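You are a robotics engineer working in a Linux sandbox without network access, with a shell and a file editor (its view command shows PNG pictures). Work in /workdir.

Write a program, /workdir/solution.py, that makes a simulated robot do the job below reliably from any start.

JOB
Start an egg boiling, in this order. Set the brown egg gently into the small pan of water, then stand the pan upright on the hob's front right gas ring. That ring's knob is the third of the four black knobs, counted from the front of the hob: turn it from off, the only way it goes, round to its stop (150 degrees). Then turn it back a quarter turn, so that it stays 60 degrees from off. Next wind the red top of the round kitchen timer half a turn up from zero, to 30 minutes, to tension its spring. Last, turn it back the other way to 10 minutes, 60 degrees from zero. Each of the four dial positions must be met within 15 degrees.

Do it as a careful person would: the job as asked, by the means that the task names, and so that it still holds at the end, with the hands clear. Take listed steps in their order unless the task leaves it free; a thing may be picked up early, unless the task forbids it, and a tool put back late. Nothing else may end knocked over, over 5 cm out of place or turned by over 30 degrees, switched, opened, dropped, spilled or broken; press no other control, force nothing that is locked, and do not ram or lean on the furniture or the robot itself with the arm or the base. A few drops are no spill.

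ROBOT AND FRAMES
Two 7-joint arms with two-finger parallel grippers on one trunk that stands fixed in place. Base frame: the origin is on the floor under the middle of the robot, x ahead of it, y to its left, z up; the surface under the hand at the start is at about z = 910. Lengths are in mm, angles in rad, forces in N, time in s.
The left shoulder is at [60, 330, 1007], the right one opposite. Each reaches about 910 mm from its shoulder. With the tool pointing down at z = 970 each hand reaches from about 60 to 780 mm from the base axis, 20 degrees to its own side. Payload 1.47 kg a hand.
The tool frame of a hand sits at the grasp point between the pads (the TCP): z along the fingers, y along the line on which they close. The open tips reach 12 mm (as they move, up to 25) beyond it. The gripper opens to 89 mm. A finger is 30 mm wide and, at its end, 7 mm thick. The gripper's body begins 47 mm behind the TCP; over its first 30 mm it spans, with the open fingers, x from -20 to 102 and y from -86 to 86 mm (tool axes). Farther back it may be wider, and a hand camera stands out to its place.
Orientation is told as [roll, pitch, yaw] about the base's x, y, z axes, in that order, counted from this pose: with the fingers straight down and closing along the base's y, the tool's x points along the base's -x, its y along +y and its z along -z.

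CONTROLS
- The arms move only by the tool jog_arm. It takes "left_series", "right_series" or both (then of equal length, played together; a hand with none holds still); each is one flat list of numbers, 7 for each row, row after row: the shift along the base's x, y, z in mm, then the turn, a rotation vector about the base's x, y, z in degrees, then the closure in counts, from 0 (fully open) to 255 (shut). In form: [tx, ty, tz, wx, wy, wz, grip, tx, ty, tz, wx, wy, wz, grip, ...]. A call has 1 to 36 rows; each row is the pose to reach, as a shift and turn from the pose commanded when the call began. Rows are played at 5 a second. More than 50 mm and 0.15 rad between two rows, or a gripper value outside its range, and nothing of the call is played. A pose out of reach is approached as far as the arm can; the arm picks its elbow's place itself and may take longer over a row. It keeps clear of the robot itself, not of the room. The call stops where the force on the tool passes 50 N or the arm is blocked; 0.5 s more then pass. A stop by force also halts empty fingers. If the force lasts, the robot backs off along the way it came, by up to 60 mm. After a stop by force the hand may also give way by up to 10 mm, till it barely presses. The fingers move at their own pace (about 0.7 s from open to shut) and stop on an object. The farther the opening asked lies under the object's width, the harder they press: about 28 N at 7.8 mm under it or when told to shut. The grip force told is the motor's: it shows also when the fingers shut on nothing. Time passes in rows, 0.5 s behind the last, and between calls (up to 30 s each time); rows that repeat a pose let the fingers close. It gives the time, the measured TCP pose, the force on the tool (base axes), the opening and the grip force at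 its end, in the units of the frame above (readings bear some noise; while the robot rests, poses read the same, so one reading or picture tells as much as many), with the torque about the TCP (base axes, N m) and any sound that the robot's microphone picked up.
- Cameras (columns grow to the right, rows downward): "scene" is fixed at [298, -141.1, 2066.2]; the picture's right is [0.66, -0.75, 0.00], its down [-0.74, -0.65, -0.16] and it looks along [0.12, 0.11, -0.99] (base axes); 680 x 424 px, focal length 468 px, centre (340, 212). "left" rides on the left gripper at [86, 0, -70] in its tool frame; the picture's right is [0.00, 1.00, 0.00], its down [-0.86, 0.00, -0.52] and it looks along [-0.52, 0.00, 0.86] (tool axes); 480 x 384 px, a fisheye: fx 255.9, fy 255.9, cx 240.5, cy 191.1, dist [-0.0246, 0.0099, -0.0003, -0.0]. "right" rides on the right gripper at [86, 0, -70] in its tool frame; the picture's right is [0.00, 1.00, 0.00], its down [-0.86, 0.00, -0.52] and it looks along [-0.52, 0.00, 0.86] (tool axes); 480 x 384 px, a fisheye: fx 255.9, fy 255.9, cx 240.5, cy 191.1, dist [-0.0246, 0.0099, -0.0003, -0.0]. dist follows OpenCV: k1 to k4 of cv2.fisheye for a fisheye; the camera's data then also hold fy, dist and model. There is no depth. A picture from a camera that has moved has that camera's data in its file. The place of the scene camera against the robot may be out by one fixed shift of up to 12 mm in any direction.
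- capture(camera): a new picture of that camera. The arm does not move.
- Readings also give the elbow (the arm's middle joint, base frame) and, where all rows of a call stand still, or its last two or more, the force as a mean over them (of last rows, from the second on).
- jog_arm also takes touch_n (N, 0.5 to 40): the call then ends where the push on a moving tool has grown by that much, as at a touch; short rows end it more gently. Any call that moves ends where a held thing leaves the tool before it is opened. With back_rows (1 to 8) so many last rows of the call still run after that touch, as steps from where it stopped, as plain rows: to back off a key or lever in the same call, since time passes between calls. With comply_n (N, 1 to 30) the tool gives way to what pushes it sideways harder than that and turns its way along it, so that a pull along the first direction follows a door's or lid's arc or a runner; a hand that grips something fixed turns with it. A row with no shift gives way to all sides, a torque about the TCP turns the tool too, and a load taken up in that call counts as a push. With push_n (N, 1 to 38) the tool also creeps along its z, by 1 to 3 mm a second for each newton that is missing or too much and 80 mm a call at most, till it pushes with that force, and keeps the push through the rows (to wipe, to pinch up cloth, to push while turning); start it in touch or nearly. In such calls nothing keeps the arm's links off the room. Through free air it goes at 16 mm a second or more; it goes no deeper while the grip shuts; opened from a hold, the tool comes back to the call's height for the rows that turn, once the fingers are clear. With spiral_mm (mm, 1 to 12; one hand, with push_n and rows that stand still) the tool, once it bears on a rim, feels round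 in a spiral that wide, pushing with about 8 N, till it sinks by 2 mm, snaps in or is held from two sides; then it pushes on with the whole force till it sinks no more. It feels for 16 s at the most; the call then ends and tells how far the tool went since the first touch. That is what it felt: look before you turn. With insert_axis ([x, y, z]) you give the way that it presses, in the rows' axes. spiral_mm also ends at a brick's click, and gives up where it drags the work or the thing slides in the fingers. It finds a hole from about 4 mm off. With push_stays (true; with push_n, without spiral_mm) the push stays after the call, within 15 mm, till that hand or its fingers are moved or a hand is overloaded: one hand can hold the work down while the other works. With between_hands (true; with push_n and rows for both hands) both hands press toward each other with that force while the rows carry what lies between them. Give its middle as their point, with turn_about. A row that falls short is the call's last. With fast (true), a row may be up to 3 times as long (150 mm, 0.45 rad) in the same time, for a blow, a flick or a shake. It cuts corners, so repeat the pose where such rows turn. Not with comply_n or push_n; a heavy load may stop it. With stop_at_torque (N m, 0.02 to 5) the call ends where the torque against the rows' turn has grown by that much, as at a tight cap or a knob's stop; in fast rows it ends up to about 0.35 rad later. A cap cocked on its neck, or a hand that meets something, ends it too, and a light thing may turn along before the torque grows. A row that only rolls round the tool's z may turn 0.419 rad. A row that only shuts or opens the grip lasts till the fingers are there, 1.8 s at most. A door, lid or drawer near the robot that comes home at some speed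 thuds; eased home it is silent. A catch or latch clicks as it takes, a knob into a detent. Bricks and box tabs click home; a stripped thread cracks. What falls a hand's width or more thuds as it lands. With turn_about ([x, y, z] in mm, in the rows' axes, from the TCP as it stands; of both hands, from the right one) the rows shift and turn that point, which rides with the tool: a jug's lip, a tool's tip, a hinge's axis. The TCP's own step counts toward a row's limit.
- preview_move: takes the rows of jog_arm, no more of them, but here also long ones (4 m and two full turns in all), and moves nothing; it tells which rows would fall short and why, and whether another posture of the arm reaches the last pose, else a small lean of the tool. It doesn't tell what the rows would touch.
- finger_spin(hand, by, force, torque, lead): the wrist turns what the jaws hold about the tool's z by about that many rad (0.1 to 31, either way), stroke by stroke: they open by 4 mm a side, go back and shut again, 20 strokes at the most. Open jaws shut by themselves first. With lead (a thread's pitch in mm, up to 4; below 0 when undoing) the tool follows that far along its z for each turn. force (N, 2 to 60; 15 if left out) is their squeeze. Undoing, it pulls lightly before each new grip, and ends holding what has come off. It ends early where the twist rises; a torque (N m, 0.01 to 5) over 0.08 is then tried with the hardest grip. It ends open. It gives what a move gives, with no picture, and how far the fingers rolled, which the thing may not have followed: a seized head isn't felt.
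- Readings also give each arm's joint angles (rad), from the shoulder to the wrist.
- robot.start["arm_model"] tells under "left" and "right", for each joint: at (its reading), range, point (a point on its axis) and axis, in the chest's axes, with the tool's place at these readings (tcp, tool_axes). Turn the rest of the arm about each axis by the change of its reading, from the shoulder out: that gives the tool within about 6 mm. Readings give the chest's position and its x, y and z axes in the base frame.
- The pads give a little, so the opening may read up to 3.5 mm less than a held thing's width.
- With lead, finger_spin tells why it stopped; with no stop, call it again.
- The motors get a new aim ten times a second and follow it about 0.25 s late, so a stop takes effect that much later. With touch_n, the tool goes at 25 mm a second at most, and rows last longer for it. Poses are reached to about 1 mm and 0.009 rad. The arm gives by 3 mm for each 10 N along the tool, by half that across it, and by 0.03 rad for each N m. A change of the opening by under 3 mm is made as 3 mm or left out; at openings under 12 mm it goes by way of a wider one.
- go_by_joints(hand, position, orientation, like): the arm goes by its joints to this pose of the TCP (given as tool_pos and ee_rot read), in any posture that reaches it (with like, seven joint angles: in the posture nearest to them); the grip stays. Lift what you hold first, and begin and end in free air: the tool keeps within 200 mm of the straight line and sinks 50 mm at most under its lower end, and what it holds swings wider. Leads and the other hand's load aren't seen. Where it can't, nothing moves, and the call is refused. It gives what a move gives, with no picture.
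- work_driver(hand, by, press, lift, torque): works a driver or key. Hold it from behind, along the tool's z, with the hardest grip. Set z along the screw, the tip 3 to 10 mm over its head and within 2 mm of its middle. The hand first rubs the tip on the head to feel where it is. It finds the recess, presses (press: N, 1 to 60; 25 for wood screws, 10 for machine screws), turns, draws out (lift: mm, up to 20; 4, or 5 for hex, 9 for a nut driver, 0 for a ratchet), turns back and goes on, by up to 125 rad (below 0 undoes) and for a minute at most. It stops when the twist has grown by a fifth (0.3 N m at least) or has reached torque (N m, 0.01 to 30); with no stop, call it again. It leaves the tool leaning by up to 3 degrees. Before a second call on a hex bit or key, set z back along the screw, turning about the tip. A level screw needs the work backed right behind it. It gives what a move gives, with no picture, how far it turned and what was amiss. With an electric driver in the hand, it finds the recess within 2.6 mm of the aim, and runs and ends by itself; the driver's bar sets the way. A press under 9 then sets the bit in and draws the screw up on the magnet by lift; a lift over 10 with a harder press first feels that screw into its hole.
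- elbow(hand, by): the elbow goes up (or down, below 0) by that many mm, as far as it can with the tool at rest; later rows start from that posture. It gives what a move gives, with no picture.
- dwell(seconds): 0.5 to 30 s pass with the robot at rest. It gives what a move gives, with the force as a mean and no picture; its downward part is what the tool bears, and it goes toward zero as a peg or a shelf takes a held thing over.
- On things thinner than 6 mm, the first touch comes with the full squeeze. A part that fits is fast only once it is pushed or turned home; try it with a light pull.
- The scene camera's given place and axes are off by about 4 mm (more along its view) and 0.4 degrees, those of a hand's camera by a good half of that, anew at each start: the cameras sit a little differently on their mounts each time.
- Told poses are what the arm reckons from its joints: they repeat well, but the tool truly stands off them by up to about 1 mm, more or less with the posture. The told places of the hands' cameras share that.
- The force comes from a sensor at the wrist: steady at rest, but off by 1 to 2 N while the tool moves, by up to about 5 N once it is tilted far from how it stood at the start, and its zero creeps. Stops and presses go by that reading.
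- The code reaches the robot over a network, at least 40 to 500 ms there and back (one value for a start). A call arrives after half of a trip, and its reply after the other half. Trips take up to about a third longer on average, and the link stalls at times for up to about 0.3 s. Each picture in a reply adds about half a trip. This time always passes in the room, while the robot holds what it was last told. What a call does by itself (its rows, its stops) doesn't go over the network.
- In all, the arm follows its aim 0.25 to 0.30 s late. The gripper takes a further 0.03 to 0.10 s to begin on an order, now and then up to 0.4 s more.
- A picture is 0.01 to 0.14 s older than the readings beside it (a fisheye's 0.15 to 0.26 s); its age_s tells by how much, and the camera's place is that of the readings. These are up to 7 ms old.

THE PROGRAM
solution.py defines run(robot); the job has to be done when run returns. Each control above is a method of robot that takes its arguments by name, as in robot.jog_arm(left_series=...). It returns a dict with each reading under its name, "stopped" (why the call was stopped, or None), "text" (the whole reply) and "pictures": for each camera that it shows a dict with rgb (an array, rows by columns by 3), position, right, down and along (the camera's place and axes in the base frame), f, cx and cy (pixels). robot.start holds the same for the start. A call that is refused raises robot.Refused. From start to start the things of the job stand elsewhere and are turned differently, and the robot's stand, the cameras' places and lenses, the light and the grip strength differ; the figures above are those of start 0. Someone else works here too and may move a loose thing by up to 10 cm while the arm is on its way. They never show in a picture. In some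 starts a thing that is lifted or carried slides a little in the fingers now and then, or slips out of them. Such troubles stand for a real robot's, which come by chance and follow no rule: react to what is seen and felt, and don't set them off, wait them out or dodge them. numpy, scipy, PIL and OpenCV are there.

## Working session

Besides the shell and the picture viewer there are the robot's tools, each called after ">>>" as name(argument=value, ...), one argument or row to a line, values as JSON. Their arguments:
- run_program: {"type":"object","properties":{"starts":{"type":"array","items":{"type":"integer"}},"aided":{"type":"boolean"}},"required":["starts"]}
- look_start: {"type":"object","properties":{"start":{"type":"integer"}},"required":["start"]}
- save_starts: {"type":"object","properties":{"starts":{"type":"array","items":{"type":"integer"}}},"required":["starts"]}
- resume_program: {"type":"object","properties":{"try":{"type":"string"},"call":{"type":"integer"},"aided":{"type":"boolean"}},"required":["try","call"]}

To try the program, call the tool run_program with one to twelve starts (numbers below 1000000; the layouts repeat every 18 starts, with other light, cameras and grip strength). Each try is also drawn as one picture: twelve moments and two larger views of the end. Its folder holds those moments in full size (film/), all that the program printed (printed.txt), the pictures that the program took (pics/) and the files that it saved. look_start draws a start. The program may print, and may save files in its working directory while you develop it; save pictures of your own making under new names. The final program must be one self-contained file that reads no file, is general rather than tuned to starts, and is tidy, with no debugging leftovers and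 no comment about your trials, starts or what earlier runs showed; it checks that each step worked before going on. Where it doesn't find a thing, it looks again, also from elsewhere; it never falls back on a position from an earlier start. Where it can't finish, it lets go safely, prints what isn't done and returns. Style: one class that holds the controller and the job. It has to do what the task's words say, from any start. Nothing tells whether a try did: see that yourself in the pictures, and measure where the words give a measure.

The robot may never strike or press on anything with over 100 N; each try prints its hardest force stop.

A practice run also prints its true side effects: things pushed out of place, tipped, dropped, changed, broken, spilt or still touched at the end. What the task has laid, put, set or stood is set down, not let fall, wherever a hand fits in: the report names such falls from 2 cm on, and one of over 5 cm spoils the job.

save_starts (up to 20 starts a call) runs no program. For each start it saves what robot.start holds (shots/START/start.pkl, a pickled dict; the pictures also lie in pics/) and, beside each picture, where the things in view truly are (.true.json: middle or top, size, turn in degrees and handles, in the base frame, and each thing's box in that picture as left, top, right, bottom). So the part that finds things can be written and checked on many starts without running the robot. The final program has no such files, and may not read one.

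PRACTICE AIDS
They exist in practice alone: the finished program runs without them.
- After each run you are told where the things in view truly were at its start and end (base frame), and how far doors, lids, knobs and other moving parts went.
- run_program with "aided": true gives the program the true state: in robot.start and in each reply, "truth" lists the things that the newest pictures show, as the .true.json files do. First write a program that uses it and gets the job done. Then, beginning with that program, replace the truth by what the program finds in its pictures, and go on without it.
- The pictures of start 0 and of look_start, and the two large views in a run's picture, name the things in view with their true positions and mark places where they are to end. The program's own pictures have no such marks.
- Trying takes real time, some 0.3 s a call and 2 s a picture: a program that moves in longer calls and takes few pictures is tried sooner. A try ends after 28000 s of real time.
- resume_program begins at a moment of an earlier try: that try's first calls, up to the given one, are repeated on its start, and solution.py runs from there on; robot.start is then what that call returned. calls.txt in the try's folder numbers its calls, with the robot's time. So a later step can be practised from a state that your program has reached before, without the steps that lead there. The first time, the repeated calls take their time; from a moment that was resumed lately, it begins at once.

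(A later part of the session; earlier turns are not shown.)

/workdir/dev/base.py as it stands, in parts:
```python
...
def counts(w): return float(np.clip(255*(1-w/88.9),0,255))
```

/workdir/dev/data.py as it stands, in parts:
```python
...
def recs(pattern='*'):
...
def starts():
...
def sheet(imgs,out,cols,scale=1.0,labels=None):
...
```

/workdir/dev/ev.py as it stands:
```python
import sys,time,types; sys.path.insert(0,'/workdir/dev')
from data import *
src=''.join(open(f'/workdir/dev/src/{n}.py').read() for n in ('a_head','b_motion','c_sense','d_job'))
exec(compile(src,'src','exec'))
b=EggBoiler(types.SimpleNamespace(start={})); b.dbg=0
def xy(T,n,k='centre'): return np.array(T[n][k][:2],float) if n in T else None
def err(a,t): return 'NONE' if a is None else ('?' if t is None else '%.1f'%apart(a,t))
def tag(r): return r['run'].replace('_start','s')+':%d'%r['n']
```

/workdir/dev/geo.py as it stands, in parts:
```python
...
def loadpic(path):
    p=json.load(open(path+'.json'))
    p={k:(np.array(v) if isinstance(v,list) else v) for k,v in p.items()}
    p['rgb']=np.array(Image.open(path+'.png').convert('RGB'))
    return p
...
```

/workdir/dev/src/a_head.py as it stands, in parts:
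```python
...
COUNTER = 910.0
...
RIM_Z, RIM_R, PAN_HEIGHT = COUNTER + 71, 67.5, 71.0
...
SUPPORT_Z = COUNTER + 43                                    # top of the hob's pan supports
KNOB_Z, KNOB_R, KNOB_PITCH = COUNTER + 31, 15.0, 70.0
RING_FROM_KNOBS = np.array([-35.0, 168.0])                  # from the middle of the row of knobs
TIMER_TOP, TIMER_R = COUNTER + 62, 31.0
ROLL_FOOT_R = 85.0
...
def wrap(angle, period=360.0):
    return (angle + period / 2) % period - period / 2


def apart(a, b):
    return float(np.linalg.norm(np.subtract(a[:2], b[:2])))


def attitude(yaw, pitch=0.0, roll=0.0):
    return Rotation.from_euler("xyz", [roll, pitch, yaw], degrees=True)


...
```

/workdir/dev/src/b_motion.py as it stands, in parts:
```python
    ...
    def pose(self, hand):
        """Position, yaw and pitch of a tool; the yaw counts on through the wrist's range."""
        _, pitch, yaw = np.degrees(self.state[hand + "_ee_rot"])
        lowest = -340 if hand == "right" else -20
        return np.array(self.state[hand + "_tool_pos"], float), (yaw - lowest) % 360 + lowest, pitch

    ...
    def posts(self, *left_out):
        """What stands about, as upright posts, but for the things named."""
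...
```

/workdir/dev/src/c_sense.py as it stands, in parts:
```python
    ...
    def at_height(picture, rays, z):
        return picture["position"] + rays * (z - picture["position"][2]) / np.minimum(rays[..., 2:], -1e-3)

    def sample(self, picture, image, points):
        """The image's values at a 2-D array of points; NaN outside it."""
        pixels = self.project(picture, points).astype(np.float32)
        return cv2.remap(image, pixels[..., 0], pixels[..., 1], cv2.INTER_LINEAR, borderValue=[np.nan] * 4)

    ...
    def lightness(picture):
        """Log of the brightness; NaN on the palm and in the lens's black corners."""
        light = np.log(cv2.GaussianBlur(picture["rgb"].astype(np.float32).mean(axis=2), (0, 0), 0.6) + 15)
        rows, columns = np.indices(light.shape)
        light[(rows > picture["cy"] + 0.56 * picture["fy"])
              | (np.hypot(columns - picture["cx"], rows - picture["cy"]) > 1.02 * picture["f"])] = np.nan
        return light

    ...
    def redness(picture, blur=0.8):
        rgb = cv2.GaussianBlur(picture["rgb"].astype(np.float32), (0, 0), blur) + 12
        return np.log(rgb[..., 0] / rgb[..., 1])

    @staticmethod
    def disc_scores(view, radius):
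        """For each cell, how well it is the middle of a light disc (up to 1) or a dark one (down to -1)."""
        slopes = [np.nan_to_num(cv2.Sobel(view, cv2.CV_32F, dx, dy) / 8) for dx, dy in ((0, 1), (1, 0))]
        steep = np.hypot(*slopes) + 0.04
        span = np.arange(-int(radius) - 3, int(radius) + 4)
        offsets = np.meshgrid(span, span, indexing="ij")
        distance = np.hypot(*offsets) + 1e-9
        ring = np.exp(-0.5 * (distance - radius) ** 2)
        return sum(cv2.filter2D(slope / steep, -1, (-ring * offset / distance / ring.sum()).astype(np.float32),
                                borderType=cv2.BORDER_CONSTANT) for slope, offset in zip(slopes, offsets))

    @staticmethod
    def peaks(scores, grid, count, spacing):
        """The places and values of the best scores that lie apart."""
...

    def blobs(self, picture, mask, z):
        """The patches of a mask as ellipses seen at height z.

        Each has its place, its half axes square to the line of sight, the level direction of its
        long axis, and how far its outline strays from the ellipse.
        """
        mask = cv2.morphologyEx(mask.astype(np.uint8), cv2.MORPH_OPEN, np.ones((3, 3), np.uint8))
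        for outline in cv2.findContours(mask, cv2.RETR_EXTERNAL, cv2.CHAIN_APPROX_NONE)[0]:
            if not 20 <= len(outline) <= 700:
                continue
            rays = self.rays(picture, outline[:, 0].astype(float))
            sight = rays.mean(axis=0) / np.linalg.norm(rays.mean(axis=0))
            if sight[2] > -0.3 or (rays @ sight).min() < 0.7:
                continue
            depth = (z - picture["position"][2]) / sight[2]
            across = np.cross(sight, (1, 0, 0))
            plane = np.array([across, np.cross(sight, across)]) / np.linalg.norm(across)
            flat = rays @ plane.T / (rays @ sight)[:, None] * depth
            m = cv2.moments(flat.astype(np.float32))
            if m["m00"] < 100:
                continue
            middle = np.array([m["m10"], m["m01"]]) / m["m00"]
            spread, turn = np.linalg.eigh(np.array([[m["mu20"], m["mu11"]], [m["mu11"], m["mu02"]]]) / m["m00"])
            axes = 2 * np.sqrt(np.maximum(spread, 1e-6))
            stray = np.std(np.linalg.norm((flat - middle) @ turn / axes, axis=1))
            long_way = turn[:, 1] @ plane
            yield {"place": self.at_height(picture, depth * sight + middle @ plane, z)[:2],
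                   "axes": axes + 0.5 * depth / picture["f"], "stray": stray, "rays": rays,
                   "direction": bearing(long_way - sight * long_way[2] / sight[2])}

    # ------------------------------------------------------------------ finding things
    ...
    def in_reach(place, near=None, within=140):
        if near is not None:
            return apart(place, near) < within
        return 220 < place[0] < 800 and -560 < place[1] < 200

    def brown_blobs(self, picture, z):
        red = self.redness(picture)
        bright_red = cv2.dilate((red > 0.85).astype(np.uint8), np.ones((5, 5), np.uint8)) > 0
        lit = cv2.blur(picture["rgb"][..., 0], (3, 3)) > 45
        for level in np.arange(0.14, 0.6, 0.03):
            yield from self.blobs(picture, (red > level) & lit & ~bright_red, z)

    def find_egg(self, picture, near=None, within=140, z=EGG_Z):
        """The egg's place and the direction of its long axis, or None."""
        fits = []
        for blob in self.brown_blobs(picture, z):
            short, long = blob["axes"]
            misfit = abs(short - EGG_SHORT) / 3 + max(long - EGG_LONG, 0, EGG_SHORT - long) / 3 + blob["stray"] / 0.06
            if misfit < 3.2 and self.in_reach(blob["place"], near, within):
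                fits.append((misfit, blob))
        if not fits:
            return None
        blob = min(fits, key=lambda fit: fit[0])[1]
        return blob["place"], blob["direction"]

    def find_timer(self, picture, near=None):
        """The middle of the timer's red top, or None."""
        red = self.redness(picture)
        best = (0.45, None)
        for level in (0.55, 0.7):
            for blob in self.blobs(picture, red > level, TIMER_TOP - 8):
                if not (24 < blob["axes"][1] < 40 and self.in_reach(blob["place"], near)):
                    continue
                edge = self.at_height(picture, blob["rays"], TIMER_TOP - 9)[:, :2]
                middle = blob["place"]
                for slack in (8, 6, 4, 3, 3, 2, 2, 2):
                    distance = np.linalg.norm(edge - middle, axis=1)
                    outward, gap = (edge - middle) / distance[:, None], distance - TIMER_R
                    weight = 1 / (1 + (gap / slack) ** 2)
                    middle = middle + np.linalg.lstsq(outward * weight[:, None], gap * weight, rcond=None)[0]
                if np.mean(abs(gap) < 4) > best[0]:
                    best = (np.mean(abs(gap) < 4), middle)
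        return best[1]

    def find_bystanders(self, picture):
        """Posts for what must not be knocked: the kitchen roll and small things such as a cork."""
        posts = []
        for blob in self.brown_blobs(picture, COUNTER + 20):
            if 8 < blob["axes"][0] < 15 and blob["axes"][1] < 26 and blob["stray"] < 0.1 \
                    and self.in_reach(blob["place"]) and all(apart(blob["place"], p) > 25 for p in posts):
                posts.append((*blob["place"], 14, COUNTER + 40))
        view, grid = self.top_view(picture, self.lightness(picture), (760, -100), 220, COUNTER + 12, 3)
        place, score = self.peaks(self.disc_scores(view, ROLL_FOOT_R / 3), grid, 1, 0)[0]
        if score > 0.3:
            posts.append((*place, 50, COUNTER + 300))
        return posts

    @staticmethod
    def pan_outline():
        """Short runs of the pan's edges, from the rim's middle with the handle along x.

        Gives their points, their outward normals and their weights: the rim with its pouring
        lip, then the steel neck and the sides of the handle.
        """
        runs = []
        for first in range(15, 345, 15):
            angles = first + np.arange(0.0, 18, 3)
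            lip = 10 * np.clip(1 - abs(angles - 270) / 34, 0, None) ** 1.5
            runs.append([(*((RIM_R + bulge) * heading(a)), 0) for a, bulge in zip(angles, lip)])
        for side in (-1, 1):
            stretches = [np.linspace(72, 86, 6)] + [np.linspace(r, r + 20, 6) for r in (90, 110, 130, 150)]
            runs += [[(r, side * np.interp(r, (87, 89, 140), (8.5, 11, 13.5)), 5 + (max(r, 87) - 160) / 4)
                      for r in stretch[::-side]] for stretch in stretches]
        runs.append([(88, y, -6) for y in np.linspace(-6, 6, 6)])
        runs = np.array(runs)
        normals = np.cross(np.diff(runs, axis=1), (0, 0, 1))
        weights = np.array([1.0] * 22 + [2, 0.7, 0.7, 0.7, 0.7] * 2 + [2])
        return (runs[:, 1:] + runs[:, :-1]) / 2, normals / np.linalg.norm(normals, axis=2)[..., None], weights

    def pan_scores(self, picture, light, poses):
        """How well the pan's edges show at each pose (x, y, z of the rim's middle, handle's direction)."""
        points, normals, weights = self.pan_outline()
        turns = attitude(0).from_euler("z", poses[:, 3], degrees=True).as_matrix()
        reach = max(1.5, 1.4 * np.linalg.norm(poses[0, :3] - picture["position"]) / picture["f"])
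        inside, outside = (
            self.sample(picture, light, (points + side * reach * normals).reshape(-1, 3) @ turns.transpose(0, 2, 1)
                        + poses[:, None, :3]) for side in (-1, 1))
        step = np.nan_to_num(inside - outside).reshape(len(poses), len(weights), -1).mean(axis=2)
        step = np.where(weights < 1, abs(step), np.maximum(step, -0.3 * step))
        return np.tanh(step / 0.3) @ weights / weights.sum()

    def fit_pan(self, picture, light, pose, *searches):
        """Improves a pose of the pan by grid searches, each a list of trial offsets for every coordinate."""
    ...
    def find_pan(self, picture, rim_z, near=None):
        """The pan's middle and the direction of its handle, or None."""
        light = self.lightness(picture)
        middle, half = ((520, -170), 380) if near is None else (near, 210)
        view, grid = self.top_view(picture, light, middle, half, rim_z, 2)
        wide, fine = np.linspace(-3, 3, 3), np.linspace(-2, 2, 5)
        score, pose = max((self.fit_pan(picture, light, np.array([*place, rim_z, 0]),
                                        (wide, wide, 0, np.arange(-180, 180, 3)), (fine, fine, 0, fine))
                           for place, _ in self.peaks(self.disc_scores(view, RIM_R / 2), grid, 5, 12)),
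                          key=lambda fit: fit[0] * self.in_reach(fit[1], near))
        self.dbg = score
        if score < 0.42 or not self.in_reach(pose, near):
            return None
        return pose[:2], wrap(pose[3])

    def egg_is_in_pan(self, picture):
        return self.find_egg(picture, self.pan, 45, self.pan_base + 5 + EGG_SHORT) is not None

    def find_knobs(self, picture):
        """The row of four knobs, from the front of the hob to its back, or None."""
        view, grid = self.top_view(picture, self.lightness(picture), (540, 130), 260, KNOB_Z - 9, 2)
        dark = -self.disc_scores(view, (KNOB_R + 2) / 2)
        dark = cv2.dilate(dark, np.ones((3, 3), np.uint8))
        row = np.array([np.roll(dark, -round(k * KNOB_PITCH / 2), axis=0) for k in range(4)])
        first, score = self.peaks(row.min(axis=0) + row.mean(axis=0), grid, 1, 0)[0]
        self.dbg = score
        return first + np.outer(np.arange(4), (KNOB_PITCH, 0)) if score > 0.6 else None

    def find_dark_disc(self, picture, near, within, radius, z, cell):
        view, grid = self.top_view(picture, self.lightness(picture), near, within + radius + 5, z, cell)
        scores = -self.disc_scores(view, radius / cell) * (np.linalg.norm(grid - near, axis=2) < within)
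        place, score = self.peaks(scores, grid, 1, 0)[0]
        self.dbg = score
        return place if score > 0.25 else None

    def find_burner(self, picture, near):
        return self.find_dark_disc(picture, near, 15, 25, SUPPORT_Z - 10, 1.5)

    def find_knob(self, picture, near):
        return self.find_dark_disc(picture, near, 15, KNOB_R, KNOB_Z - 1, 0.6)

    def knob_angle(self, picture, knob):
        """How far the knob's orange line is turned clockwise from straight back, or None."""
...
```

View /workdir/dev/m.png

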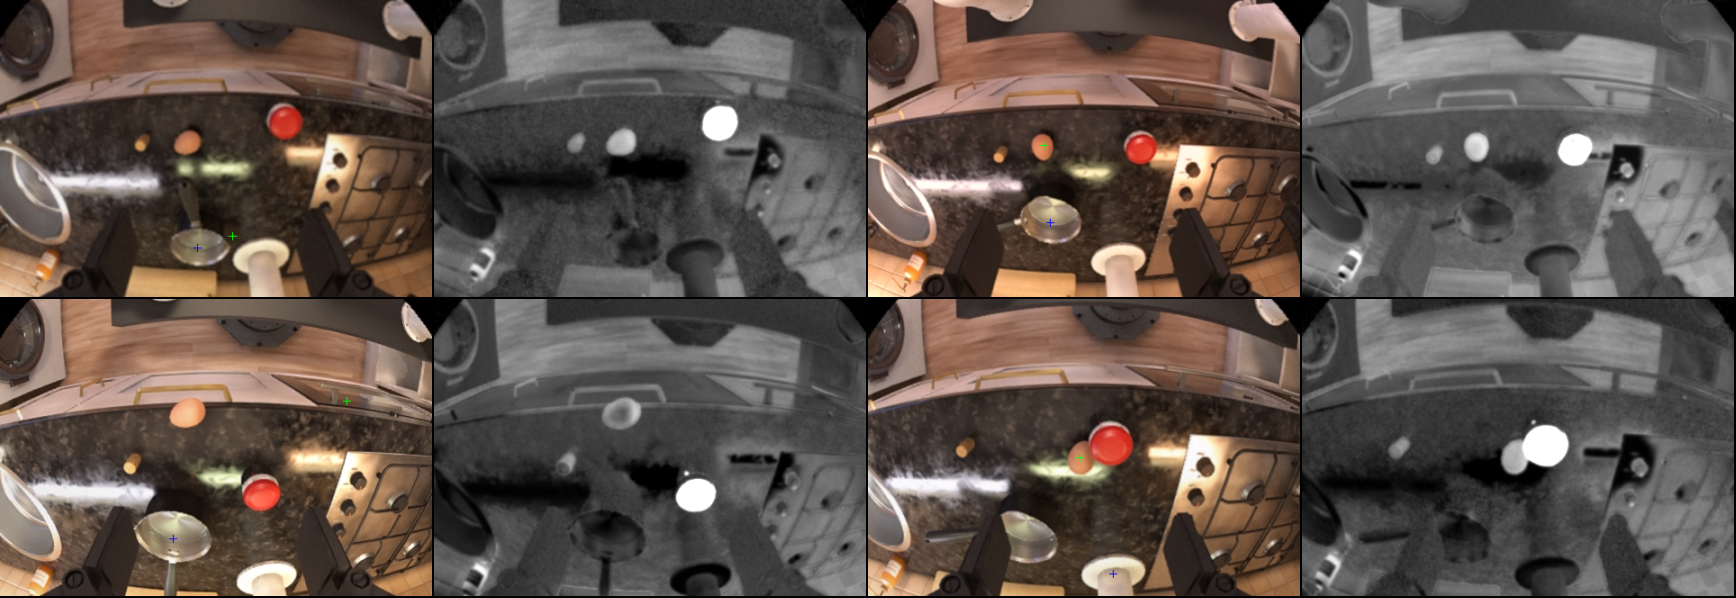

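```bash
cd /workdir/dev/src && python3 - <<'E'
p='c_sense.py'; s=open(p).read()
def rep(a,b):
    global s
    assert s.count(a)==1,(s.count(a),a); s=s.replace(a,b)
rep("(0, 0), blur) + 12","(0, 0), blur) + 35")
rep('''    def disc_scores(view, radius):
        """For each cell, how well it is the middle of a light disc (up to 1) or a dark one (down to -1)."""''',
'''    def disc_scores(view, radius, side=None):
        """For each cell, how well it is the middle of a light disc (up to 1) or a dark one (down to -1).

        With a side, only the part of the edge that faces that way counts.
        """''')
rep('''        ring = np.exp(-0.5 * (distance - radius) ** 2)
''','''        ring = np.exp(-0.5 * (distance - radius) ** 2)
        if side is not None:
            ring *= offsets[0] * side[0] + offsets[1] * side[1] > -0.25 * distance * np.hypot(*side)
''')
rep('''    def blobs(self, picture, mask, z):
        """The patches of a mask as ellipses seen at height z.

        Each has its place, its half axes square to the line of sight, the level direction of its
        long axis, and how far its outline strays from the ellipse.
        """
        mask = cv2.morphologyEx(mask.astype(np.uint8), cv2.MORPH_OPEN, np.ones((3, 3), np.uint8))
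''','''    def blobs(self, picture, image, level, z):
        """The patches of an image that lie over a level, as ellipses seen at height z.

        Each has its place, its half axes square to the line of sight, the level direction of its
        long axis, how far its outline strays from the ellipse, and the image's step across it.
        """
        mask = cv2.morphologyEx((image > level).astype(np.uint8), cv2.MORPH_OPEN, np.ones((3, 3), np.uint8))
        steps = cv2.morphologyEx(image, cv2.MORPH_GRADIENT, np.ones((5, 5), np.uint8))
''')
rep('''"stray": stray, "rays": rays,
''','''"stray": stray, "rays": rays,
                   "step": np.percentile(steps[outline[:, 0, 1], outline[:, 0, 0]], 35),
''')
rep('''        bright_red = cv2.dilate((red > 0.85).astype(np.uint8), np.ones((5, 5), np.uint8)) > 0
        lit = cv2.blur(picture["rgb"][..., 0], (3, 3)) > 45
        for level in np.arange(0.14, 0.6, 0.03):
            yield from self.blobs(picture, (red > level) & lit & ~bright_red, z)
''','''        red[cv2.dilate(red, np.ones((5, 5), np.uint8)) > 0.68] = 0.1
        for level in np.arange(0.12, 0.46, 0.02):
            yield from (blob for blob in self.blobs(picture, red, level, z) if blob["step"] > 0.05)
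''')
rep('''            if misfit < 3.2 and self.in_reach(blob["place"], near, within):
                fits.append((misfit, blob))''','''            if misfit < 3.2 and self.in_reach(blob["place"], near, within):
                fits.append((misfit - 10 * blob["step"], blob))''')
rep('''        blob = min(fits, key=lambda fit: fit[0])[1]
''','''        blob = min(fits, key=lambda fit: fit[0])[1]
        self.dbg = (blob["axes"].round(1), round(blob["stray"], 3), round(blob["step"], 2))
''')
rep("for level in (0.55, 0.7):\n            for blob in self.blobs(picture, red > level, TIMER_TOP - 8):","for level in (0.45, 0.58):\n            for blob in self.blobs(picture, red, level, TIMER_TOP - 8):")
rep('''and blob["stray"] < 0.1 \\
''','''and blob["stray"] < 0.1 and blob["step"] > 0.08 \\
''')
rep('''        place, score = self.peaks(self.disc_scores(view, ROLL_FOOT_R / 3), grid, 1, 0)[0]
        if score > 0.3:
            posts.append((*place, 50, COUNTER + 300))
        return posts
''','''        toward = picture["position"][:2] - (760, -100)
        for place, score in self.peaks(self.disc_scores(view, ROLL_FOOT_R / 3, toward), grid, 3, 60):
            offsets = grid - place
            foot = view[(abs(np.linalg.norm(offsets, axis=2) - 65) < 8) & (offsets @ toward > 0)]
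            self.dbg2.append((place.round().tolist(), round(score, 2), np.nanpercentile(foot, (25, 75)).round(2).tolist()))
            if score > 0.4 and np.mean(abs(foot - np.nanmax(foot)) < 0.2) > 0.7:
                return posts + [(*place, 50, COUNTER + 300)]
        return posts
''')
rep('''                           for place, _ in self.peaks(self.disc_scores(view, RIM_R / 2), grid, 5, 12)),
                          key=lambda fit: fit[0] * self.in_reach(fit[1], near))
        self.dbg = score
        if score < 0.42 or not self.in_reach(pose, near):
            return None
        return pose[:2], wrap(pose[3])
''','''                           for place, _ in self.peaks(self.disc_scores(view, RIM_R / 2), grid, 6, 15)),
                          key=lambda fit: fit[0] * possible(fit[1]))
        self.dbg = score
        if score < 0.42 or not possible(pose):
            return None
        return pose[:2], wrap(pose[3])
''')
rep('''        light = self.lightness(picture)
        middle, half =''','''        def possible(pose):
            behind = self.at_height(picture, pose[:3] - picture["position"], COUNTER + 12)
            return self.in_reach(pose, near) and all(apart(behind, p) > 45 for p in self.bystanders if p[2] > 40)

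        light = self.lightness(picture)
        middle, half =''')
rep('''(540, 130), 260, KNOB_Z - 9, 2)
        dark = -self.disc_scores(view, (KNOB_R + 2) / 2)
        dark = cv2.dilate(dark, np.ones((3, 3), np.uint8))
''','''(540, 130), 260, KNOB_Z, 2)
        dark = -self.disc_scores(view, KNOB_R / 2, (540, 110) - picture["position"][:2])
''')
rep('''-self.disc_scores(view, radius / cell) * (np.linalg.norm(grid - near, axis=2) < within)
        place, score = self.peaks(scores, grid, 1, 0)[0]''','''-self.disc_scores(view, radius / cell, near - picture["position"][:2])
        place, score = self.peaks(scores * (np.linalg.norm(grid - near, axis=2) < within), grid, 1, 0)[0]''')
open(p,'w').write(s)
E
cat > /workdir/dev/ev1.py <<'E'
import sys; sys.path.insert(0,'/workdir/dev')
from ev import *
pat=sys.argv[1]; kinds=sys.argv[2]
for r in (starts() if 'S' in kinds else [])+recs(pat):
    T=r['truth']; w=r['who']; p=loadpic(r['file']); t0=time.time(); b.dbg2=[]
    ring=xy(T,'front right gas ring_top','top')
    if 's' in kinds and w.startswith('survey_counter') and 'set_timer' not in w:
        b.bystanders=by=b.find_bystanders(p); e=b.find_egg(p); d=b.dbg; tm=b.find_timer(p); pn=b.find_pan(p,RIM_Z); sc=b.dbg
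        print(tag(r),'egg',err(e and e[0],xy(T,'egg')),e and '%.0f'%wrap(e[1]-T['egg']['yaw']-90,180),'%s %.2f %.2f'%d if e else '','tim',err(tm,xy(T,'dial')),'pan',err(pn and pn[0],xy(T,'milk pan_top','top')),pn and '%.0f'%wrap(pn[1]-T['milk pan']['yaw']),'%.2f'%sc,'by',[(np.round(q[:2]-ring).astype(int).tolist() if ring is not None else q[:2]) for q in by])
    if 'h' in kinds and w.startswith('survey_hob'):
        k=b.find_knobs(p); s1=b.dbg; g=None if k is None else b.find_burner(p,k.mean(0)+RING_FROM_KNOBS)
        print('  hob',None if k is None else np.round(k[2]-xy(T,'front right hob knob')),'%.2f'%s1,None if g is None else np.round(g-ring),'%.2f'%b.dbg,end='')
    if 'e' in kinds and w.startswith('pick_egg'):
        e=b.find_egg(p,xy(T,'egg')); print(tag(r),'z %.0f'%r['pose'][2],'egg',None if e is None else np.round(e[0]-xy(T,'egg'),1),e and '%.0f'%wrap(e[1]-T['egg']['yaw']-90,180),e and b.dbg)
    if 'p' in kinds and w.startswith(('look_down','over_handle','set_egg','pick_pan','carry_pan')) and 'milk pan_top' in T:
        b.bystanders=[]; c=xy(T,'milk pan_top','top'); b.pan=c; b.pan_base=T['milk pan_top']['top'][2]-5
        pn=b.find_pan(p,b.pan_base+71,c); sc=b.dbg
        print(tag(r),w[:12],'z %.0f'%r['pose'][2],None if pn is None else np.round(pn[0]-c,1),pn and '%.0f'%wrap(pn[1]-T['milk pan']['yaw']),'%.2f'%sc,'egg in',b.egg_is_in_pan(p),'egg' in T and apart(xy(T,'egg'),c)<50)
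    if 'k' in kinds and w.startswith('set_gas'):
        c=xy(T,'front right hob knob'); k=b.find_knob(p,c+(3,-3)); a=b.knob_angle(p,c+(1,1))
        print(tag(r),'z %.0f yaw %.0f'%tuple(r['pose'][2:4]),None if k is None else np.round(k-c,1),'%.2f'%b.dbg,a and round(a,1),T['front right hob knob']['now'])
    if 't' in kinds and ('timer' in w) and 'dial' in T:
        c=xy(T,'dial'); k=b.find_timer(p,c); print(tag(r),'z %.0f yaw %.0f'%tuple(r['pose'][2:4]),None if k is None else np.round(k-c,1),end=' | ')
E
cd /workdir; python3 dev/ev1.py '01[23]*' Ss; python3 dev/ev1.py '01[23]*' Sh;  python3 dev/ev1.py '01[23]*' e; python3 dev/ev1.py '013*' kt
```

```text
shot0:0 egg 2.3 7 [22.5 28.6] 0.03 0.18 tim 3.1 pan 2.2 -1 0.76 by [[-110, -600]]
shot1:0 egg 2.2 2 [22.4 28.8] 0.04 0.18 tim 4.7 pan 3.0 -2 0.76 by [[-108, -601], [265, -321]]
shot3:0 egg 2.5 4 [21.5 28.3] 0.04 0.19 tim 0.9 pan 2.0 -2 0.64 by [[-109, -601], [267, -318]]
shot4:0 egg 4.8 3 [22.7 26.6] 0.02 0.21 tim 2.5 pan 4.0 -1 0.80 by [[-112, -603], [265, -318]]
shot5:0 egg 10.0 6 [21.8 26.4] 0.03 0.23 tim 2.6 pan 2.0 -2 0.78 by [[-4, -169], [-113, -600], [264, -313]]
shot6:0 egg 6.9 -26 [22.8 27.9] 0.05 0.18 tim 2.2 pan 4.1 -1 0.79 by [[-73, -168], [-112, -598], [259, -313]]
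shot7:0 egg 6.7 -17 [21.4 25.1] 0.03 0.24 tim 6.7 pan 6.7 165 0.68 by [[22, -383], [-111, -602], [259, -321]]
shot8:0 egg 3.0 0 [22.2 29.1] 0.04 0.19 tim 1.4 pan 1.4 -3 0.85 by [[-112, -601], [258, -320]]
shot9:0 egg 0.6 -25 [21.6 27.9] 0.05 0.18 tim 2.8 pan 3.0 -5 0.80 by [[-72, -174], [-110, -603], [262, -318]]
shot10:0 egg 2.8 -24 [22.5 24.4] 0.04 0.21 tim 1.8 pan 5.7 -6 0.70 by [[-74, -169], [-111, -599], [26, -507], [259, -312]]
shot11:0 egg 5.3 -4 [22.6 28. ] 0.03 0.15 tim 1.4 pan 1.0 -5 0.76 by [[-73, -169], [-113, -601], [261, -315]]
shot12:0 egg 8.2 -2 [23.5 27.6] 0.03 0.22 tim 3.7 pan 4.1 -2 0.74 by [[-75, -168], [-113, -602], [256, -315]]
shot13:0 egg 3.2 -7 [22.3 29.2] 0.03 0.13 tim 2.7 pan 4.0 1 0.74 by [[253, -316]]
shot14:0 egg 3.4 11 [21.8 28.7] 0.03 0.24 tim 3.6 pan 1.0 -135 0.66 by [[-112, -600], [262, -315]]
shot15:0 egg 4.2 3 [22.6 28.6] 0.03 0.15 tim 2.3 pan 3.2 1 0.73 by [[-114, -600], [261, -315]]
shot16:0 egg 1.9 16 [20.  28.6] 0.09 0.29 tim 2.8 pan 3.0 3 0.57 by [[-69, -171], [-109, -597], [259, -316]]
shot17:0 egg 2.9 -0 [22.1 29.3] 0.03 0.17 tim 3.2 pan 4.2 -3 0.73 by [[-110, -603], [265, -318]]
012s1:2 egg 3.2 1 [21.5 27.5] 0.04 0.14 tim 4.9 pan 4.2 -3 0.69 by [[-108, -601], [265, -318]]
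013s3:2 egg 1.9 5 [22.3 28.7] 0.03 0.21 tim 1.4 pan 2.2 -1 0.61 by [[-109, -601], [264, -315]]
013s6:2 egg 6.6 -21 [23.  27.8] 0.03 0.19 tim 2.3 pan 3.2 -2 0.72 by [[-73, -168], [-112, -597], [259, -313]]
  hob [-4. -6.] 1.26 [-2. -6.] 0.53  hob [0. 0.] 1.28 [-2. -2.] 0.54  hob [-4.  0.] 1.23 [-6. -3.] 0.49  hob [-2.  0.] 1.19 [-4. -2.] 0.53  hob [ 0. -2.] 1.28 [-2. -2.] 0.52  hob [-10.   0.] 1.20 [-10.  -3.] 0.51  hob [-6.  0.] 1.16 [-6. -3.] 0.61  hob [-4. -2.] 1.27 [-6. -5.] 0.59  hob [-4. -2.] 1.23 [-6. -5.] 0.57  hob [0. 0.] 1.27 [-3. -2.] 0.52  hob [-2.  2.] 1.26 [-4. -1.] 0.57  hob [-8. -2.] 1.18 [-6. -6.] 0.52  hob [-4.  0.] 1.30 [-4.  0.] 0.48  hob [-6. -2.] 1.18 [-6. -4.] 0.53  hob [-6.  0.] 1.25 [-4. -2.] 0.48  hob [-4.  0.] 1.29 [-4. -3.] 0.54  hob [ 0. -2.] 1.26 [-2. -2.] 0.56  hob [-2.  0.] 1.24 [-2.  0.] 0.50  hob [-6.  2.] 1.26 [-6. -1.] 0.50  hob [-8.  0.] 1.34 [-8.  0.] 0.40012s1:4 z 1045 egg [1.5 1.2] 3 (array([22.7, 27.2]), np.float64(0.022), np.float32(0.2))
012s1:5 z 941 egg [1.3 5.4] 8 (array([21.7, 23.6]), np.float64(0.019), np.float32(0.18))
013s3:4 z 1045 egg [-0.7 -0.6] -0 (array([22. , 28.2]), np.float64(0.02), np.float32(0.15))
013s3:5 z 941 egg [-2.8  0.4] 38 (array([24.4, 28.2]), np.float64(0.096), np.float32(0.08))
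013s6:4 z 1045 egg [-3.4  4.2] -23 (array([22.3, 27. ]), np.float64(0.034), np.float32(0.2))
013s6:5 z 941 egg [-3.7  5.7] -14 (array([22.2, 24.7]), np.float64(0.017), np.float32(0.17))
013s3:17 z 1032 yaw 20 [-3.2 -1.4] 0.75 -1.0 0.0
013s3:18 z 1031 yaw 175 [4.6 1. ] 0.73 3.6 0.0
013s3:19 z 946 yaw 175 [7.  0.4] 0.60 0.3 0.0
013s3:20 z 946 yaw 40 [-3.8 -3.2] 0.64 135.1 134.5
013s3:21 z 946 yaw 24 [-5. -2.] 0.65 148.3 148.5
013s3:22 z 945 yaw 112 [ 3.4 -5. ] 0.62 59.4 59.9
013s3:23 z 1031 yaw 112 [ 2.8 -2.6] 0.74 59.8 59.9
013s3:24 z 1220 yaw 0 [ 1.3 -0.2] | 013s3:25 z 1031 yaw -25 [ 1.  -0.2] | 013s3:26 z 1032 yaw -115 [ 0.6 -0.3] | 013s3:27 z 1032 yaw -205 [0.  0.6] | 013s3:28 z 1032 yaw -115 [ 0.6 -0.8] | 013s3:29 z 975 yaw -25 [0.8 0.9] | 013s3:30 z 975 yaw -115 [1.2 0.1] | 013s3:31 z 975 yaw -25 [-0.1  0.7] | 013s3:32 z 974 yaw -115 [ 1.4 -0.2] | 013s3:33 z 975 yaw -115 [ 1.6 -0.3] | 013s3:34 z 974 yaw -55 [1. 1.] | 013s3:35 z 975 yaw -115 [1.6 0.2] | 013s3:36 z 974 yaw -57 [0.9 0.4] | 013s3:37 z 1031 yaw -57 [ 0.3 -0.1] | 013s6:17 z 1030 yaw 20 [-2.6 -2. ] 0.77 -0.3 0.0
013s6:18 z 1031 yaw 175 [2.2 1.6] 0.78 -1.8 0.0
013s6:19 z 945 yaw 175 [1.6 1.6] 0.61 0.4 0.0
013s6:20 z 945 yaw 40 [-0.8 -2. ] 0.70 134.6 135.0
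013s6:21 z 945 yaw 24 [-1.4 -2. ] 0.69 149.5 149.3
013s6:22 z 945 yaw 114 [ 1.6 -0.2] 0.70 60.0 59.8
013s6:23 z 1031 yaw 114 [ 1.6 -1.4] 0.75 59.6 59.8
013s6:24 z 1220 yaw 0 [-1.3  3.1] | 013s6:25 z 1032 yaw -25 [-2.4  2.1] | 013s6:26 z 1032 yaw -115 [0.7 2.1] | 013s6:27 z 1032 yaw -205 [0.3 0.1] | 013s6:28 z 1032 yaw -115 [1.1 1.6] | 013s6:29 z 975 yaw -25 [-2.6  1.8] | 013s6:30 z 974 yaw -115 [1.  2.6] | 013s6:31 z 976 yaw -25 [-1.8  2.2] | 013s6:32 z 975 yaw -115 [1.4 2.5] | 013s6:33 z 976 yaw -115 [1.  2.1] | 013s6:34 z 976 yaw -55 [-1.   3.3] | 013s6:35 z 976 yaw -115 [0.8 2.7] | 013s6:36 z 975 yaw -57 [-2.   3.5] | 013s6:37 z 1033 yaw -57 [-1.   2.8] | 
```

```bash
cd /workdir/dev/src && python3 - <<'E'
p='c_sense.py'; s=open(p).read()
def rep(a,b):
    global s
    assert s.count(a)==1,(s.count(a),a); s=s.replace(a,b)
rep('''            if 8 < blob["axes"][0] < 15 and blob["axes"][1] < 26 and blob["stray"] < 0.1 and blob["step"] > 0.08 \\
''','''            _, green, blue = blob["colour"] + 8
            if 8 < blob["axes"][0] < 15 and blob["axes"][1] < 26 and blob["stray"] < 0.12 and green > 1.4 * blue \\
''')
rep('''"stray": stray, "rays": rays,
''','''"stray": stray, "rays": rays,
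                   "colour": picture["rgb"][tuple(outline[:, 0].mean(axis=0).astype(int)[::-1])].astype(float),
''')
rep("(540, 130), 260, KNOB_Z, 2)","(540, 130), 260, KNOB_Z - 1, 2)")
rep("view, KNOB_R / 2, (540","view, KNOB_TOP_R / 2, (540")
rep("near, 15, 25, SUPPORT_Z - 10, 1.5)","near, 15, 24, SUPPORT_Z - 13, 1.5)")
rep("near, 15, KNOB_R, KNOB_Z - 1, 0.6)","near, 15, KNOB_TOP_R, KNOB_Z - 1, 0.6)")
open(p,'w').write(s)
p='a_head.py'; s=open(p).read()
rep("KNOB_Z, KNOB_R, KNOB_PITCH = COUNTER + 31, 15.0, 70.0","KNOB_Z, KNOB_R, KNOB_TOP_R, KNOB_PITCH = COUNTER + 31, 16.0, 13.5, 70.0")
open(p,'w').write(s)
E
cd /workdir; python3 dev/ev1.py '01[23]*' Ss | sed -e 's/ egg.* by//' | tr '\n' ' '; python3 dev/ev1.py '01[23]*' Sh; echo; python3 dev/ev1.py '01[23]*' p
```

```text
shot0:0 [[-110, -600], [88, -202]] shot1:0 [[-108, -601], [265, -321]] shot3:0 [[-109, -601], [267, -318]] shot4:0 [[-112, -603], [265, -318]] shot5:0 [[-113, -600], [264, -313]] shot6:0 [[-112, -598], [259, -313]] shot7:0 [[-111, -602], [259, -321]] shot8:0 [[-112, -601], [258, -320]] shot9:0 [[-110, -603], [262, -318]] shot10:0 [[-111, -599], [21, -507], [259, -312]] shot11:0 [[-113, -601], [261, -315]] shot12:0 [[-113, -602], [256, -315]] shot13:0 [[253, -316]] shot14:0 [[-112, -600], [262, -315]] shot15:0 [[-114, -600], [261, -315]] shot16:0 [[39, -480], [-109, -597], [259, -316]] shot17:0 [[94, -542], [-110, -603], [265, -318]] 012s1:2 [[-108, -601], [265, -318]] 013s3:2 [[-109, -601], [264, -315]] 013s6:2 [[-112, -597], [259, -313]]   hob [-2. -6.] 1.21 [ 0. -4.] 0.51  hob [2. 0.] 1.27 [3. 1.] 0.51  hob [-2.  0.] 1.20 [-2. -0.] 0.47  hob [0. 0.] 1.16 [ 1. -0.] 0.49  hob [2. 0.] 1.24 [ 2. -2.] 0.51  hob [-8.  0.] 1.16 [-6. -2.] 0.51  hob [-26.   0.] 1.17 [-31. -10.] 0.32  hob [-2. -2.] 1.24 [-4.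 -1.] 0.55  hob [ 0. -2.] 1.19 [-0. -2.] 0.54  hob [2. 0.] 1.22 [0. 1.] 0.50  hob [0. 2.] 1.24 [-0.  2.] 0.53  hob [-6. -2.] 1.16 [-4. -6.] 0.50  hob [0. 0.] 1.25 [-0. -4.] 0.44  hob [-2. -2.] 1.15 [-2. -2.] 0.51  hob [-2. -2.] 1.20 [-1. -1.] 0.46  hob [0. 0.] 1.26 [-0. -2.] 0.52  hob [2. 0.] 1.21 [2. 1.] 0.53  hob [2. 0.] 1.20 [ 2. -0.] 0.47  hob [-4.  2.] 1.19 [-2. -2.] 0.45  hob [-4.  0.] 1.32 [-4. -4.] 0.37
012s1:3 look_down_on z 1078 [-1. -2.] 1 0.78 egg in False False
012s1:6 set_egg_in_p z 1029 [ 1. -2.] -1 0.65 egg in False True
012s1:7 set_egg_in_p z 966 [2. 0.] 17 0.49 egg in True True
012s1:8 look_down_on z 1078 [-1. -1.] 0 0.80 egg in True True
012s1:9 over_handle< z 1045 [-1. -2.] 0 0.51 egg in True True
012s1:10 look_down_on z 1078 [-1. -1.] -1 0.79 egg in True True
012s1:11 over_handle< z 1044 [ 2. -2.] 0 0.84 egg in True True
012s1:12 pick_pan<pan z 985 [ 2. -2.] 0 0.65 egg in True True
012s1:13 carry_pan<pa z 962 [ 2. -2.] 1 0.59 egg in True True
012s1:14 carry_pan<pa z 977 [ 3. -3.] 1 0.60 egg in True True
012s1:15 carry_pan<pa z 1045 None None 0.40 egg in True True
012s1:16 carry_pan<pa z 1019 [ 1. -4.] -2 0.50 egg in True True
012s1:17 carry_pan<pa z 1004 [-1. -7.] -3 0.45 egg in True True
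012s1:18 carry_pan<pa z 1086 [-1. -3.] 0 0.69 egg in True True
013s3:3 look_down_on z 1078 [2. 3.] 1 0.60 egg in False False
013s3:6 set_egg_in_p z 1029 [3. 0.] -2 0.60 egg in False True
013s3:7 set_egg_in_p z 965 [2. 1.] 1 0.46 egg in True True
013s3:8 look_down_on z 1078 [3. 3.] -3 0.61 egg in True True
013s3:9 over_handle< z 1045 [-4.  0.] 6 0.66 egg in True True
013s3:10 pick_pan<pan z 985 [-1.  0.] 3 0.47 egg in True True
013s3:11 carry_pan<pa z 962 [ 2. -2.] 1 0.54 egg in True True
013s3:12 carry_pan<pa z 976 [-1. -2.] 1 0.46 egg in True True
013s3:13 carry_pan<pa z 1044 [7. 4.] -14 0.43 egg in True True
013s3:14 carry_pan<pa z 1021 None None 0.41 egg in True True
013s3:15 carry_pan<pa z 1015 [6. 3.] 1 0.42 egg in True True
013s3:16 carry_pan<pa z 1088 [4. 1.] -1 0.68 egg in True True
013s6:3 look_down_on z 1078 [1. 6.] 2 0.69 egg in False False
013s6:6 set_egg_in_p z 1053 [-2.  4.] 0 0.70 egg in False True
013s6:7 set_egg_in_p z 966 [-1.  3.] -1 0.53 egg in True True
013s6:8 look_down_on z 1078 [2. 4.] 1 0.70 egg in True True
013s6:9 over_handle< z 1044 [1. 2.] 0 0.69 egg in True True
013s6:10 pick_pan<pan z 985 None None 0.42 egg in True True
013s6:11 carry_pan<pa z 963 [0. 0.] 1 0.55 egg in True True
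013s6:12 carry_pan<pa z 978 [0. 0.] 1 0.53 egg in True True
013s6:13 carry_pan<pa z 1026 [ 1. -1.] 0 0.47 egg in True True
013s6:14 carry_pan<pa z 1021 [ 1. -1.] -3 0.45 egg in True True
013s6:15 carry_pan<pa z 1005 [ -7. -48.] -52 0.44 egg in True True
013s6:16 carry_pan<pa z 1087 [4. 2.] -1 0.65 egg in True True
```

```bash
cd /workdir; python3 - <<'E'
import sys; sys.path.insert(0,'/workdir/dev')
from ev import *
ims=[];lab=[]
for r in recs('01[23]*'):
    if tag(r) not in ('012s1:3','012s1:11','012s1:15','012s1:18','013s3:3','013s3:9','013s3:10','013s3:12','013s3:13','013s6:9','013s6:10','013s6:15'): continue
    T=r['truth']; p=loadpic(r['file']); c=np.array(T['milk pan_top']['top'])+[0,0,66]; hy=T['milk pan']['yaw']
    L=b.lightness(p); f=np.linspace(-4,4,9)
    s,pose=b.fit_pan(p,L,np.array([*c,hy]),(f,f,0,f))
    a,rr=np.meshgrid(np.radians(pose[3]+np.arange(-20,340,0.8)),np.arange(84,52,-0.33))
    im=b.sample(p,p['rgb'].astype(np.float32),np.stack([pose[0]+rr*np.cos(a),pose[1]+rr*np.sin(a),0*a+pose[2]],-1))
    im=(np.nan_to_num(im)/255)**0.7*255
    aa=np.arange(-20,340,0.8); rad=67.5+10*np.clip(1-abs(aa-270)/34,0,None)**1.5
    for j in range(0,len(aa),6): im[int(round((84-rad[j])/0.33)),j]=(0,255,0)
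    ims.append(im); lab.append(tag(r)+' %.2f'%s)
sheet(ims,'/workdir/dev/m.png',3,1.25,lab)
E
```

```text
(no output)
```

View /workdir/dev/m.png

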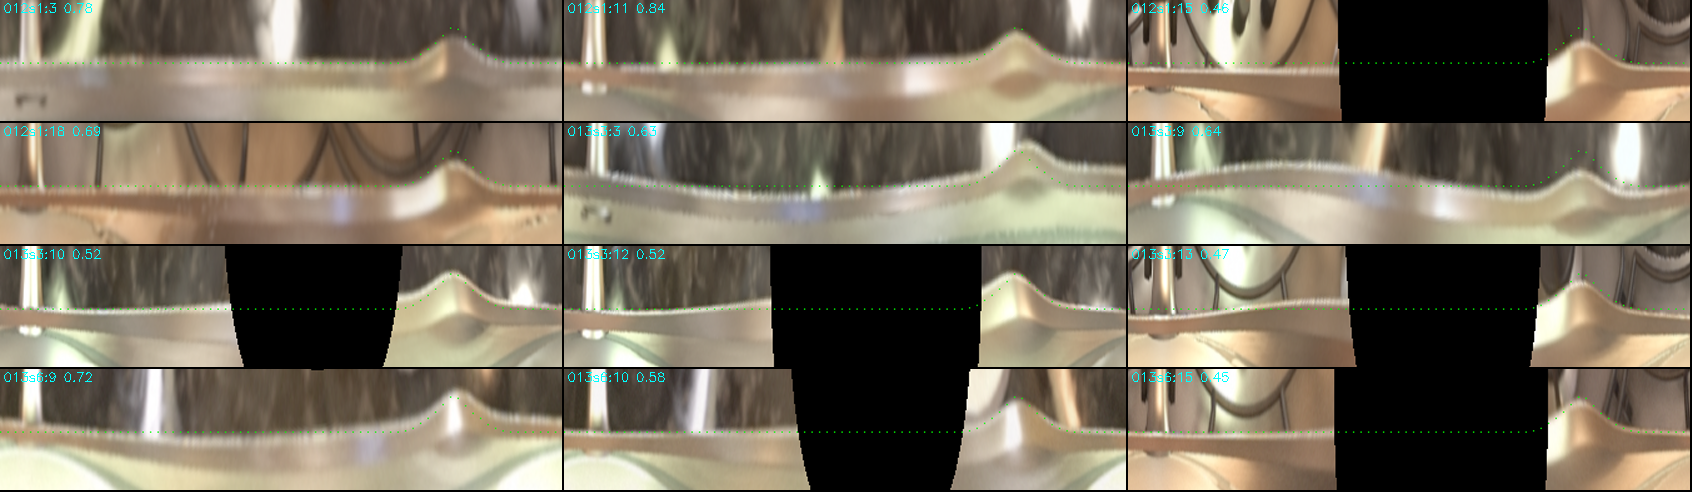

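```bash
cd /workdir/dev/src && python3 - <<'E'
p='c_sense.py'; s=open(p).read()
def rep(a,b):
    global s
    assert s.count(a)==1,(s.count(a),a); s=s.replace(a,b)
rep('''        step = np.nan_to_num(inside - outside).reshape(len(poses), len(weights), -1).mean(axis=2)
        step = np.where(weights < 1, abs(step), np.maximum(step, -0.3 * step))
        return np.tanh(step / 0.3) @ weights / weights.sum()
''','''        step = (inside - outside).reshape(len(poses), len(weights), -1).mean(axis=2)
        shown = np.maximum(np.isfinite(step) @ weights, 0.7 * weights.sum())
        step = np.nan_to_num(np.where(weights < 1, abs(step), np.maximum(step, -0.3 * step)))
        return np.tanh(step / 0.35) @ weights / shown
''')
rep('attitude(0).from_euler("z"','Rotation.from_euler("z"')
rep("lip = 10 * np.clip","lip = 9.5 * np.clip")
rep('''        wide, fine = np.linspace(-3, 3, 3), np.linspace(-2, 2, 5)
        score, pose = max((self.fit_pan(picture, light, np.array([*place, rim_z, 0]),
                                        (wide, wide, 0, np.arange(-180, 180, 3)), (fine, fine, 0, fine))
''','''        wide, fine = np.linspace(-3, 3, 3), np.linspace(-2, 2, 5)
        searches = [(fine, fine, 2 * wide, 0), (0, 0, 0, np.arange(-180, 180, 2)), (fine, fine, wide, 1.5 * fine),
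                    (0, 0, 0, np.arange(-180, 180, 2)), (wide / 3, wide / 3, wide / 2, fine / 2)]
        score, pose = max((self.fit_pan(picture, light, np.array([*place, rim_z, 0]), *searches)
''')
rep('''        return pose[:2], wrap(pose[3])
''','''        return self.at_height(picture, pose[:3] - picture["position"], rim_z)[:2], wrap(pose[3])
''')
rep("np.hypot(*slopes) + 0.04","np.hypot(*slopes) + 0.1")
rep("if score > 0.6 else None","if score > 0.45 else None")
rep("score > 0.25 else None","score > 0.2 else None")
rep("if score > 0.4 and np.mean","if score > 0.3 and np.mean")
open(p,'w').write(s)
E
cd /workdir; python3 dev/ev1.py '01[23]*' Ss | sed -e 's/ egg.* pan//' | tr '\n' ' '; python3 dev/ev1.py '01[23]*' Sh; echo; python3 dev/ev1.py '01[23]*' p | cut -d' ' -f1,2,4- | sed 's/egg in.*//' | paste - -
```

```text
shot0:0 1.4 -2 0.77 by [[-110, -600], [88, -202]] shot1:0 3.7 -3 0.73 by [[-108, -601], [265, -321]] shot3:0 7.0 124 0.53 by [[-109, -601], [267, -318]] shot4:0 3.9 -0 0.81 by [[-112, -603], [262, -321]] shot5:0 1.2 -4 0.75 by [[-113, -600], [264, -313]] shot6:0 3.0 -0 0.78 by [[-112, -598], [256, -316]] shot7:0 5.9 165 0.66 by [[-111, -602], [259, -321]] shot8:0 1.8 -4 0.86 by [[-112, -601], [258, -320]] shot9:0 3.2 -6 0.78 by [[-110, -603], [262, -318]] shot10:0 8.2 -13 0.66 by [[-111, -599], [21, -507], [259, -312]] shot11:0 2.4 -4 0.77 by [[-113, -601], [261, -315]] shot12:0 2.8 -3 0.77 by [[-113, -602], [256, -315]] shot13:0 3.3 1 0.72 by [[253, -316]] shot14:0 2.0 -2 0.71 by [[-112, -600], [262, -315]] shot15:0 3.3 2 0.71 by [[-114, -600], [261, -315]] shot16:0 6.1 66 0.49 by [[39, -480], [-109, -597], [259, -316]] shot17:0 4.6 -2 0.74 by [[94, -542], [-110, -603], [265, -318]] 012s1:2 3.9 -3 0.67 by [[-108, -601], [265, -318]] 013s3:2 8.1 125 0.53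 by [[-109, -601], [264, -315]] 013s6:2 3.2 -2 0.72 by [[-112, -597], [259, -313]]   hob [-2. -6.] 0.91 [ 0. -4.] 0.41  hob [2. 0.] 0.93 [3. 1.] 0.38  hob [-2.  0.] 0.93 [-2. -0.] 0.37  hob [0. 0.] 0.87 [ 1. -0.] 0.39  hob [2. 0.] 0.90 [ 2. -2.] 0.39  hob [-8.  0.] 0.86 [-6. -2.] 0.39  hob [-26.   0.] 0.89 [-31. -10.] 0.23  hob [-2. -2.] 0.94 [-2. -2.] 0.42  hob [ 0. -2.] 0.90 [-0. -2.] 0.41  hob [2. 0.] 0.92 [ 0. -0.] 0.38  hob [0. 2.] 0.92 [-0.  2.] 0.41  hob [-6. -2.] 0.87 [-4. -6.] 0.39  hob [-2.  0.] 0.93 [ 0. -2.] 0.34  hob [-2. -2.] 0.85 [-2. -2.] 0.37  hob [-2. -2.] 0.92 [-1. -2.] 0.38  hob [-24.   2.] 0.91 [-34.  -9.] 0.20  hob [-24.   0.] 0.89 [-29.  -8.] 0.25  hob [0. 0.] 0.89 [ 2. -0.] 0.35  hob [-4.  2.] 0.92 [-2. -2.] 0.37  hob [-4.  0.] 1.00 [-4. -4.] 0.28
012s1:3 look_down_on 1078 [-1. -2.] 0 0.79 	012s1:6 set_egg_in_p 1029 [ 1. -2.] 0 0.65 
012s1:7 set_egg_in_p 966 [2. 0.] 17 0.67 	012s1:8 look_down_on 1078 [-2. -2.] 0 0.79 
012s1:9 over_handle< 1045 [-4.2  4.2] -4 0.47 	012s1:10 look_down_on 1078 [-1. -1.] -1 0.79 
012s1:11 over_handle< 1044 [ 2.1 -1.5] 0 0.85 	012s1:12 pick_pan<pan 985 [ 2. -2.] 0 0.83 
012s1:13 carry_pan<pa 962 [ 1.8 -4. ] 1 0.76 	012s1:14 carry_pan<pa 977 [ 1.8 -4. ] 2 0.75 
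012s1:15 carry_pan<pa 1045 [  7.7 -76.4] -54 0.49 	012s1:16 carry_pan<pa 1019 [ -5.6 -19.1] 52 0.54 
012s1:17 carry_pan<pa 1004 [-2. -3.] -17 0.54 	012s1:18 carry_pan<pa 1086 [-1. -3.] 0 0.66 
013s3:3 look_down_on 1078 [2. 2.] -1 0.60 	013s3:6 set_egg_in_p 1029 [-0.8  2.3] -0 0.55 
013s3:7 set_egg_in_p 965 [-0.9  1.4] 4 0.66 	013s3:8 look_down_on 1078 [ 2. -0.] -1 0.69 
013s3:9 over_handle< 1045 [-4.  0.] 6 0.63 	013s3:10 pick_pan<pan 985 [ 7.1 -5.1] -5 0.56 
013s3:11 carry_pan<pa 962 [ 1.9 -0.9] -1 0.73 	013s3:12 carry_pan<pa 976 [ 1.8 -0.8] 0 0.72 
013s3:13 carry_pan<pa 1044 [7. 4.] -14 0.55 	013s3:14 carry_pan<pa 1021 [7. 4.] 1 0.50 
013s3:15 carry_pan<pa 1015 [6.8 9.9] -27 0.53 	013s3:16 carry_pan<pa 1088 [4.  2.3] -0 0.67 
013s6:3 look_down_on 1078 [0.2 5.9] 2 0.69 	013s6:6 set_egg_in_p 1053 [-1.4  3.4] -0 0.70 
013s6:7 set_egg_in_p 966 [-1.  3.] -2 0.75 	013s6:8 look_down_on 1078 [1.3 1. ] -1 0.86 
013s6:9 over_handle< 1044 [ 4.9 -4. ] -4 0.59 	013s6:10 pick_pan<pan 985 [-1.6  5.6] 4 0.64 
013s6:11 carry_pan<pa 963 [3.6 2.3] -60 0.65 	013s6:12 carry_pan<pa 978 [3.5 2.3] -62 0.59 
013s6:13 carry_pan<pa 1026 [ -8.8 -22.3] 54 0.56 	013s6:14 carry_pan<pa 1021 [ -9.1 -45.3] -52 0.51 
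013s6:15 carry_pan<pa 1005 [6. 2.] -32 0.52 	013s6:16 carry_pan<pa 1087 [4.5 1.7] -1 0.63 
```

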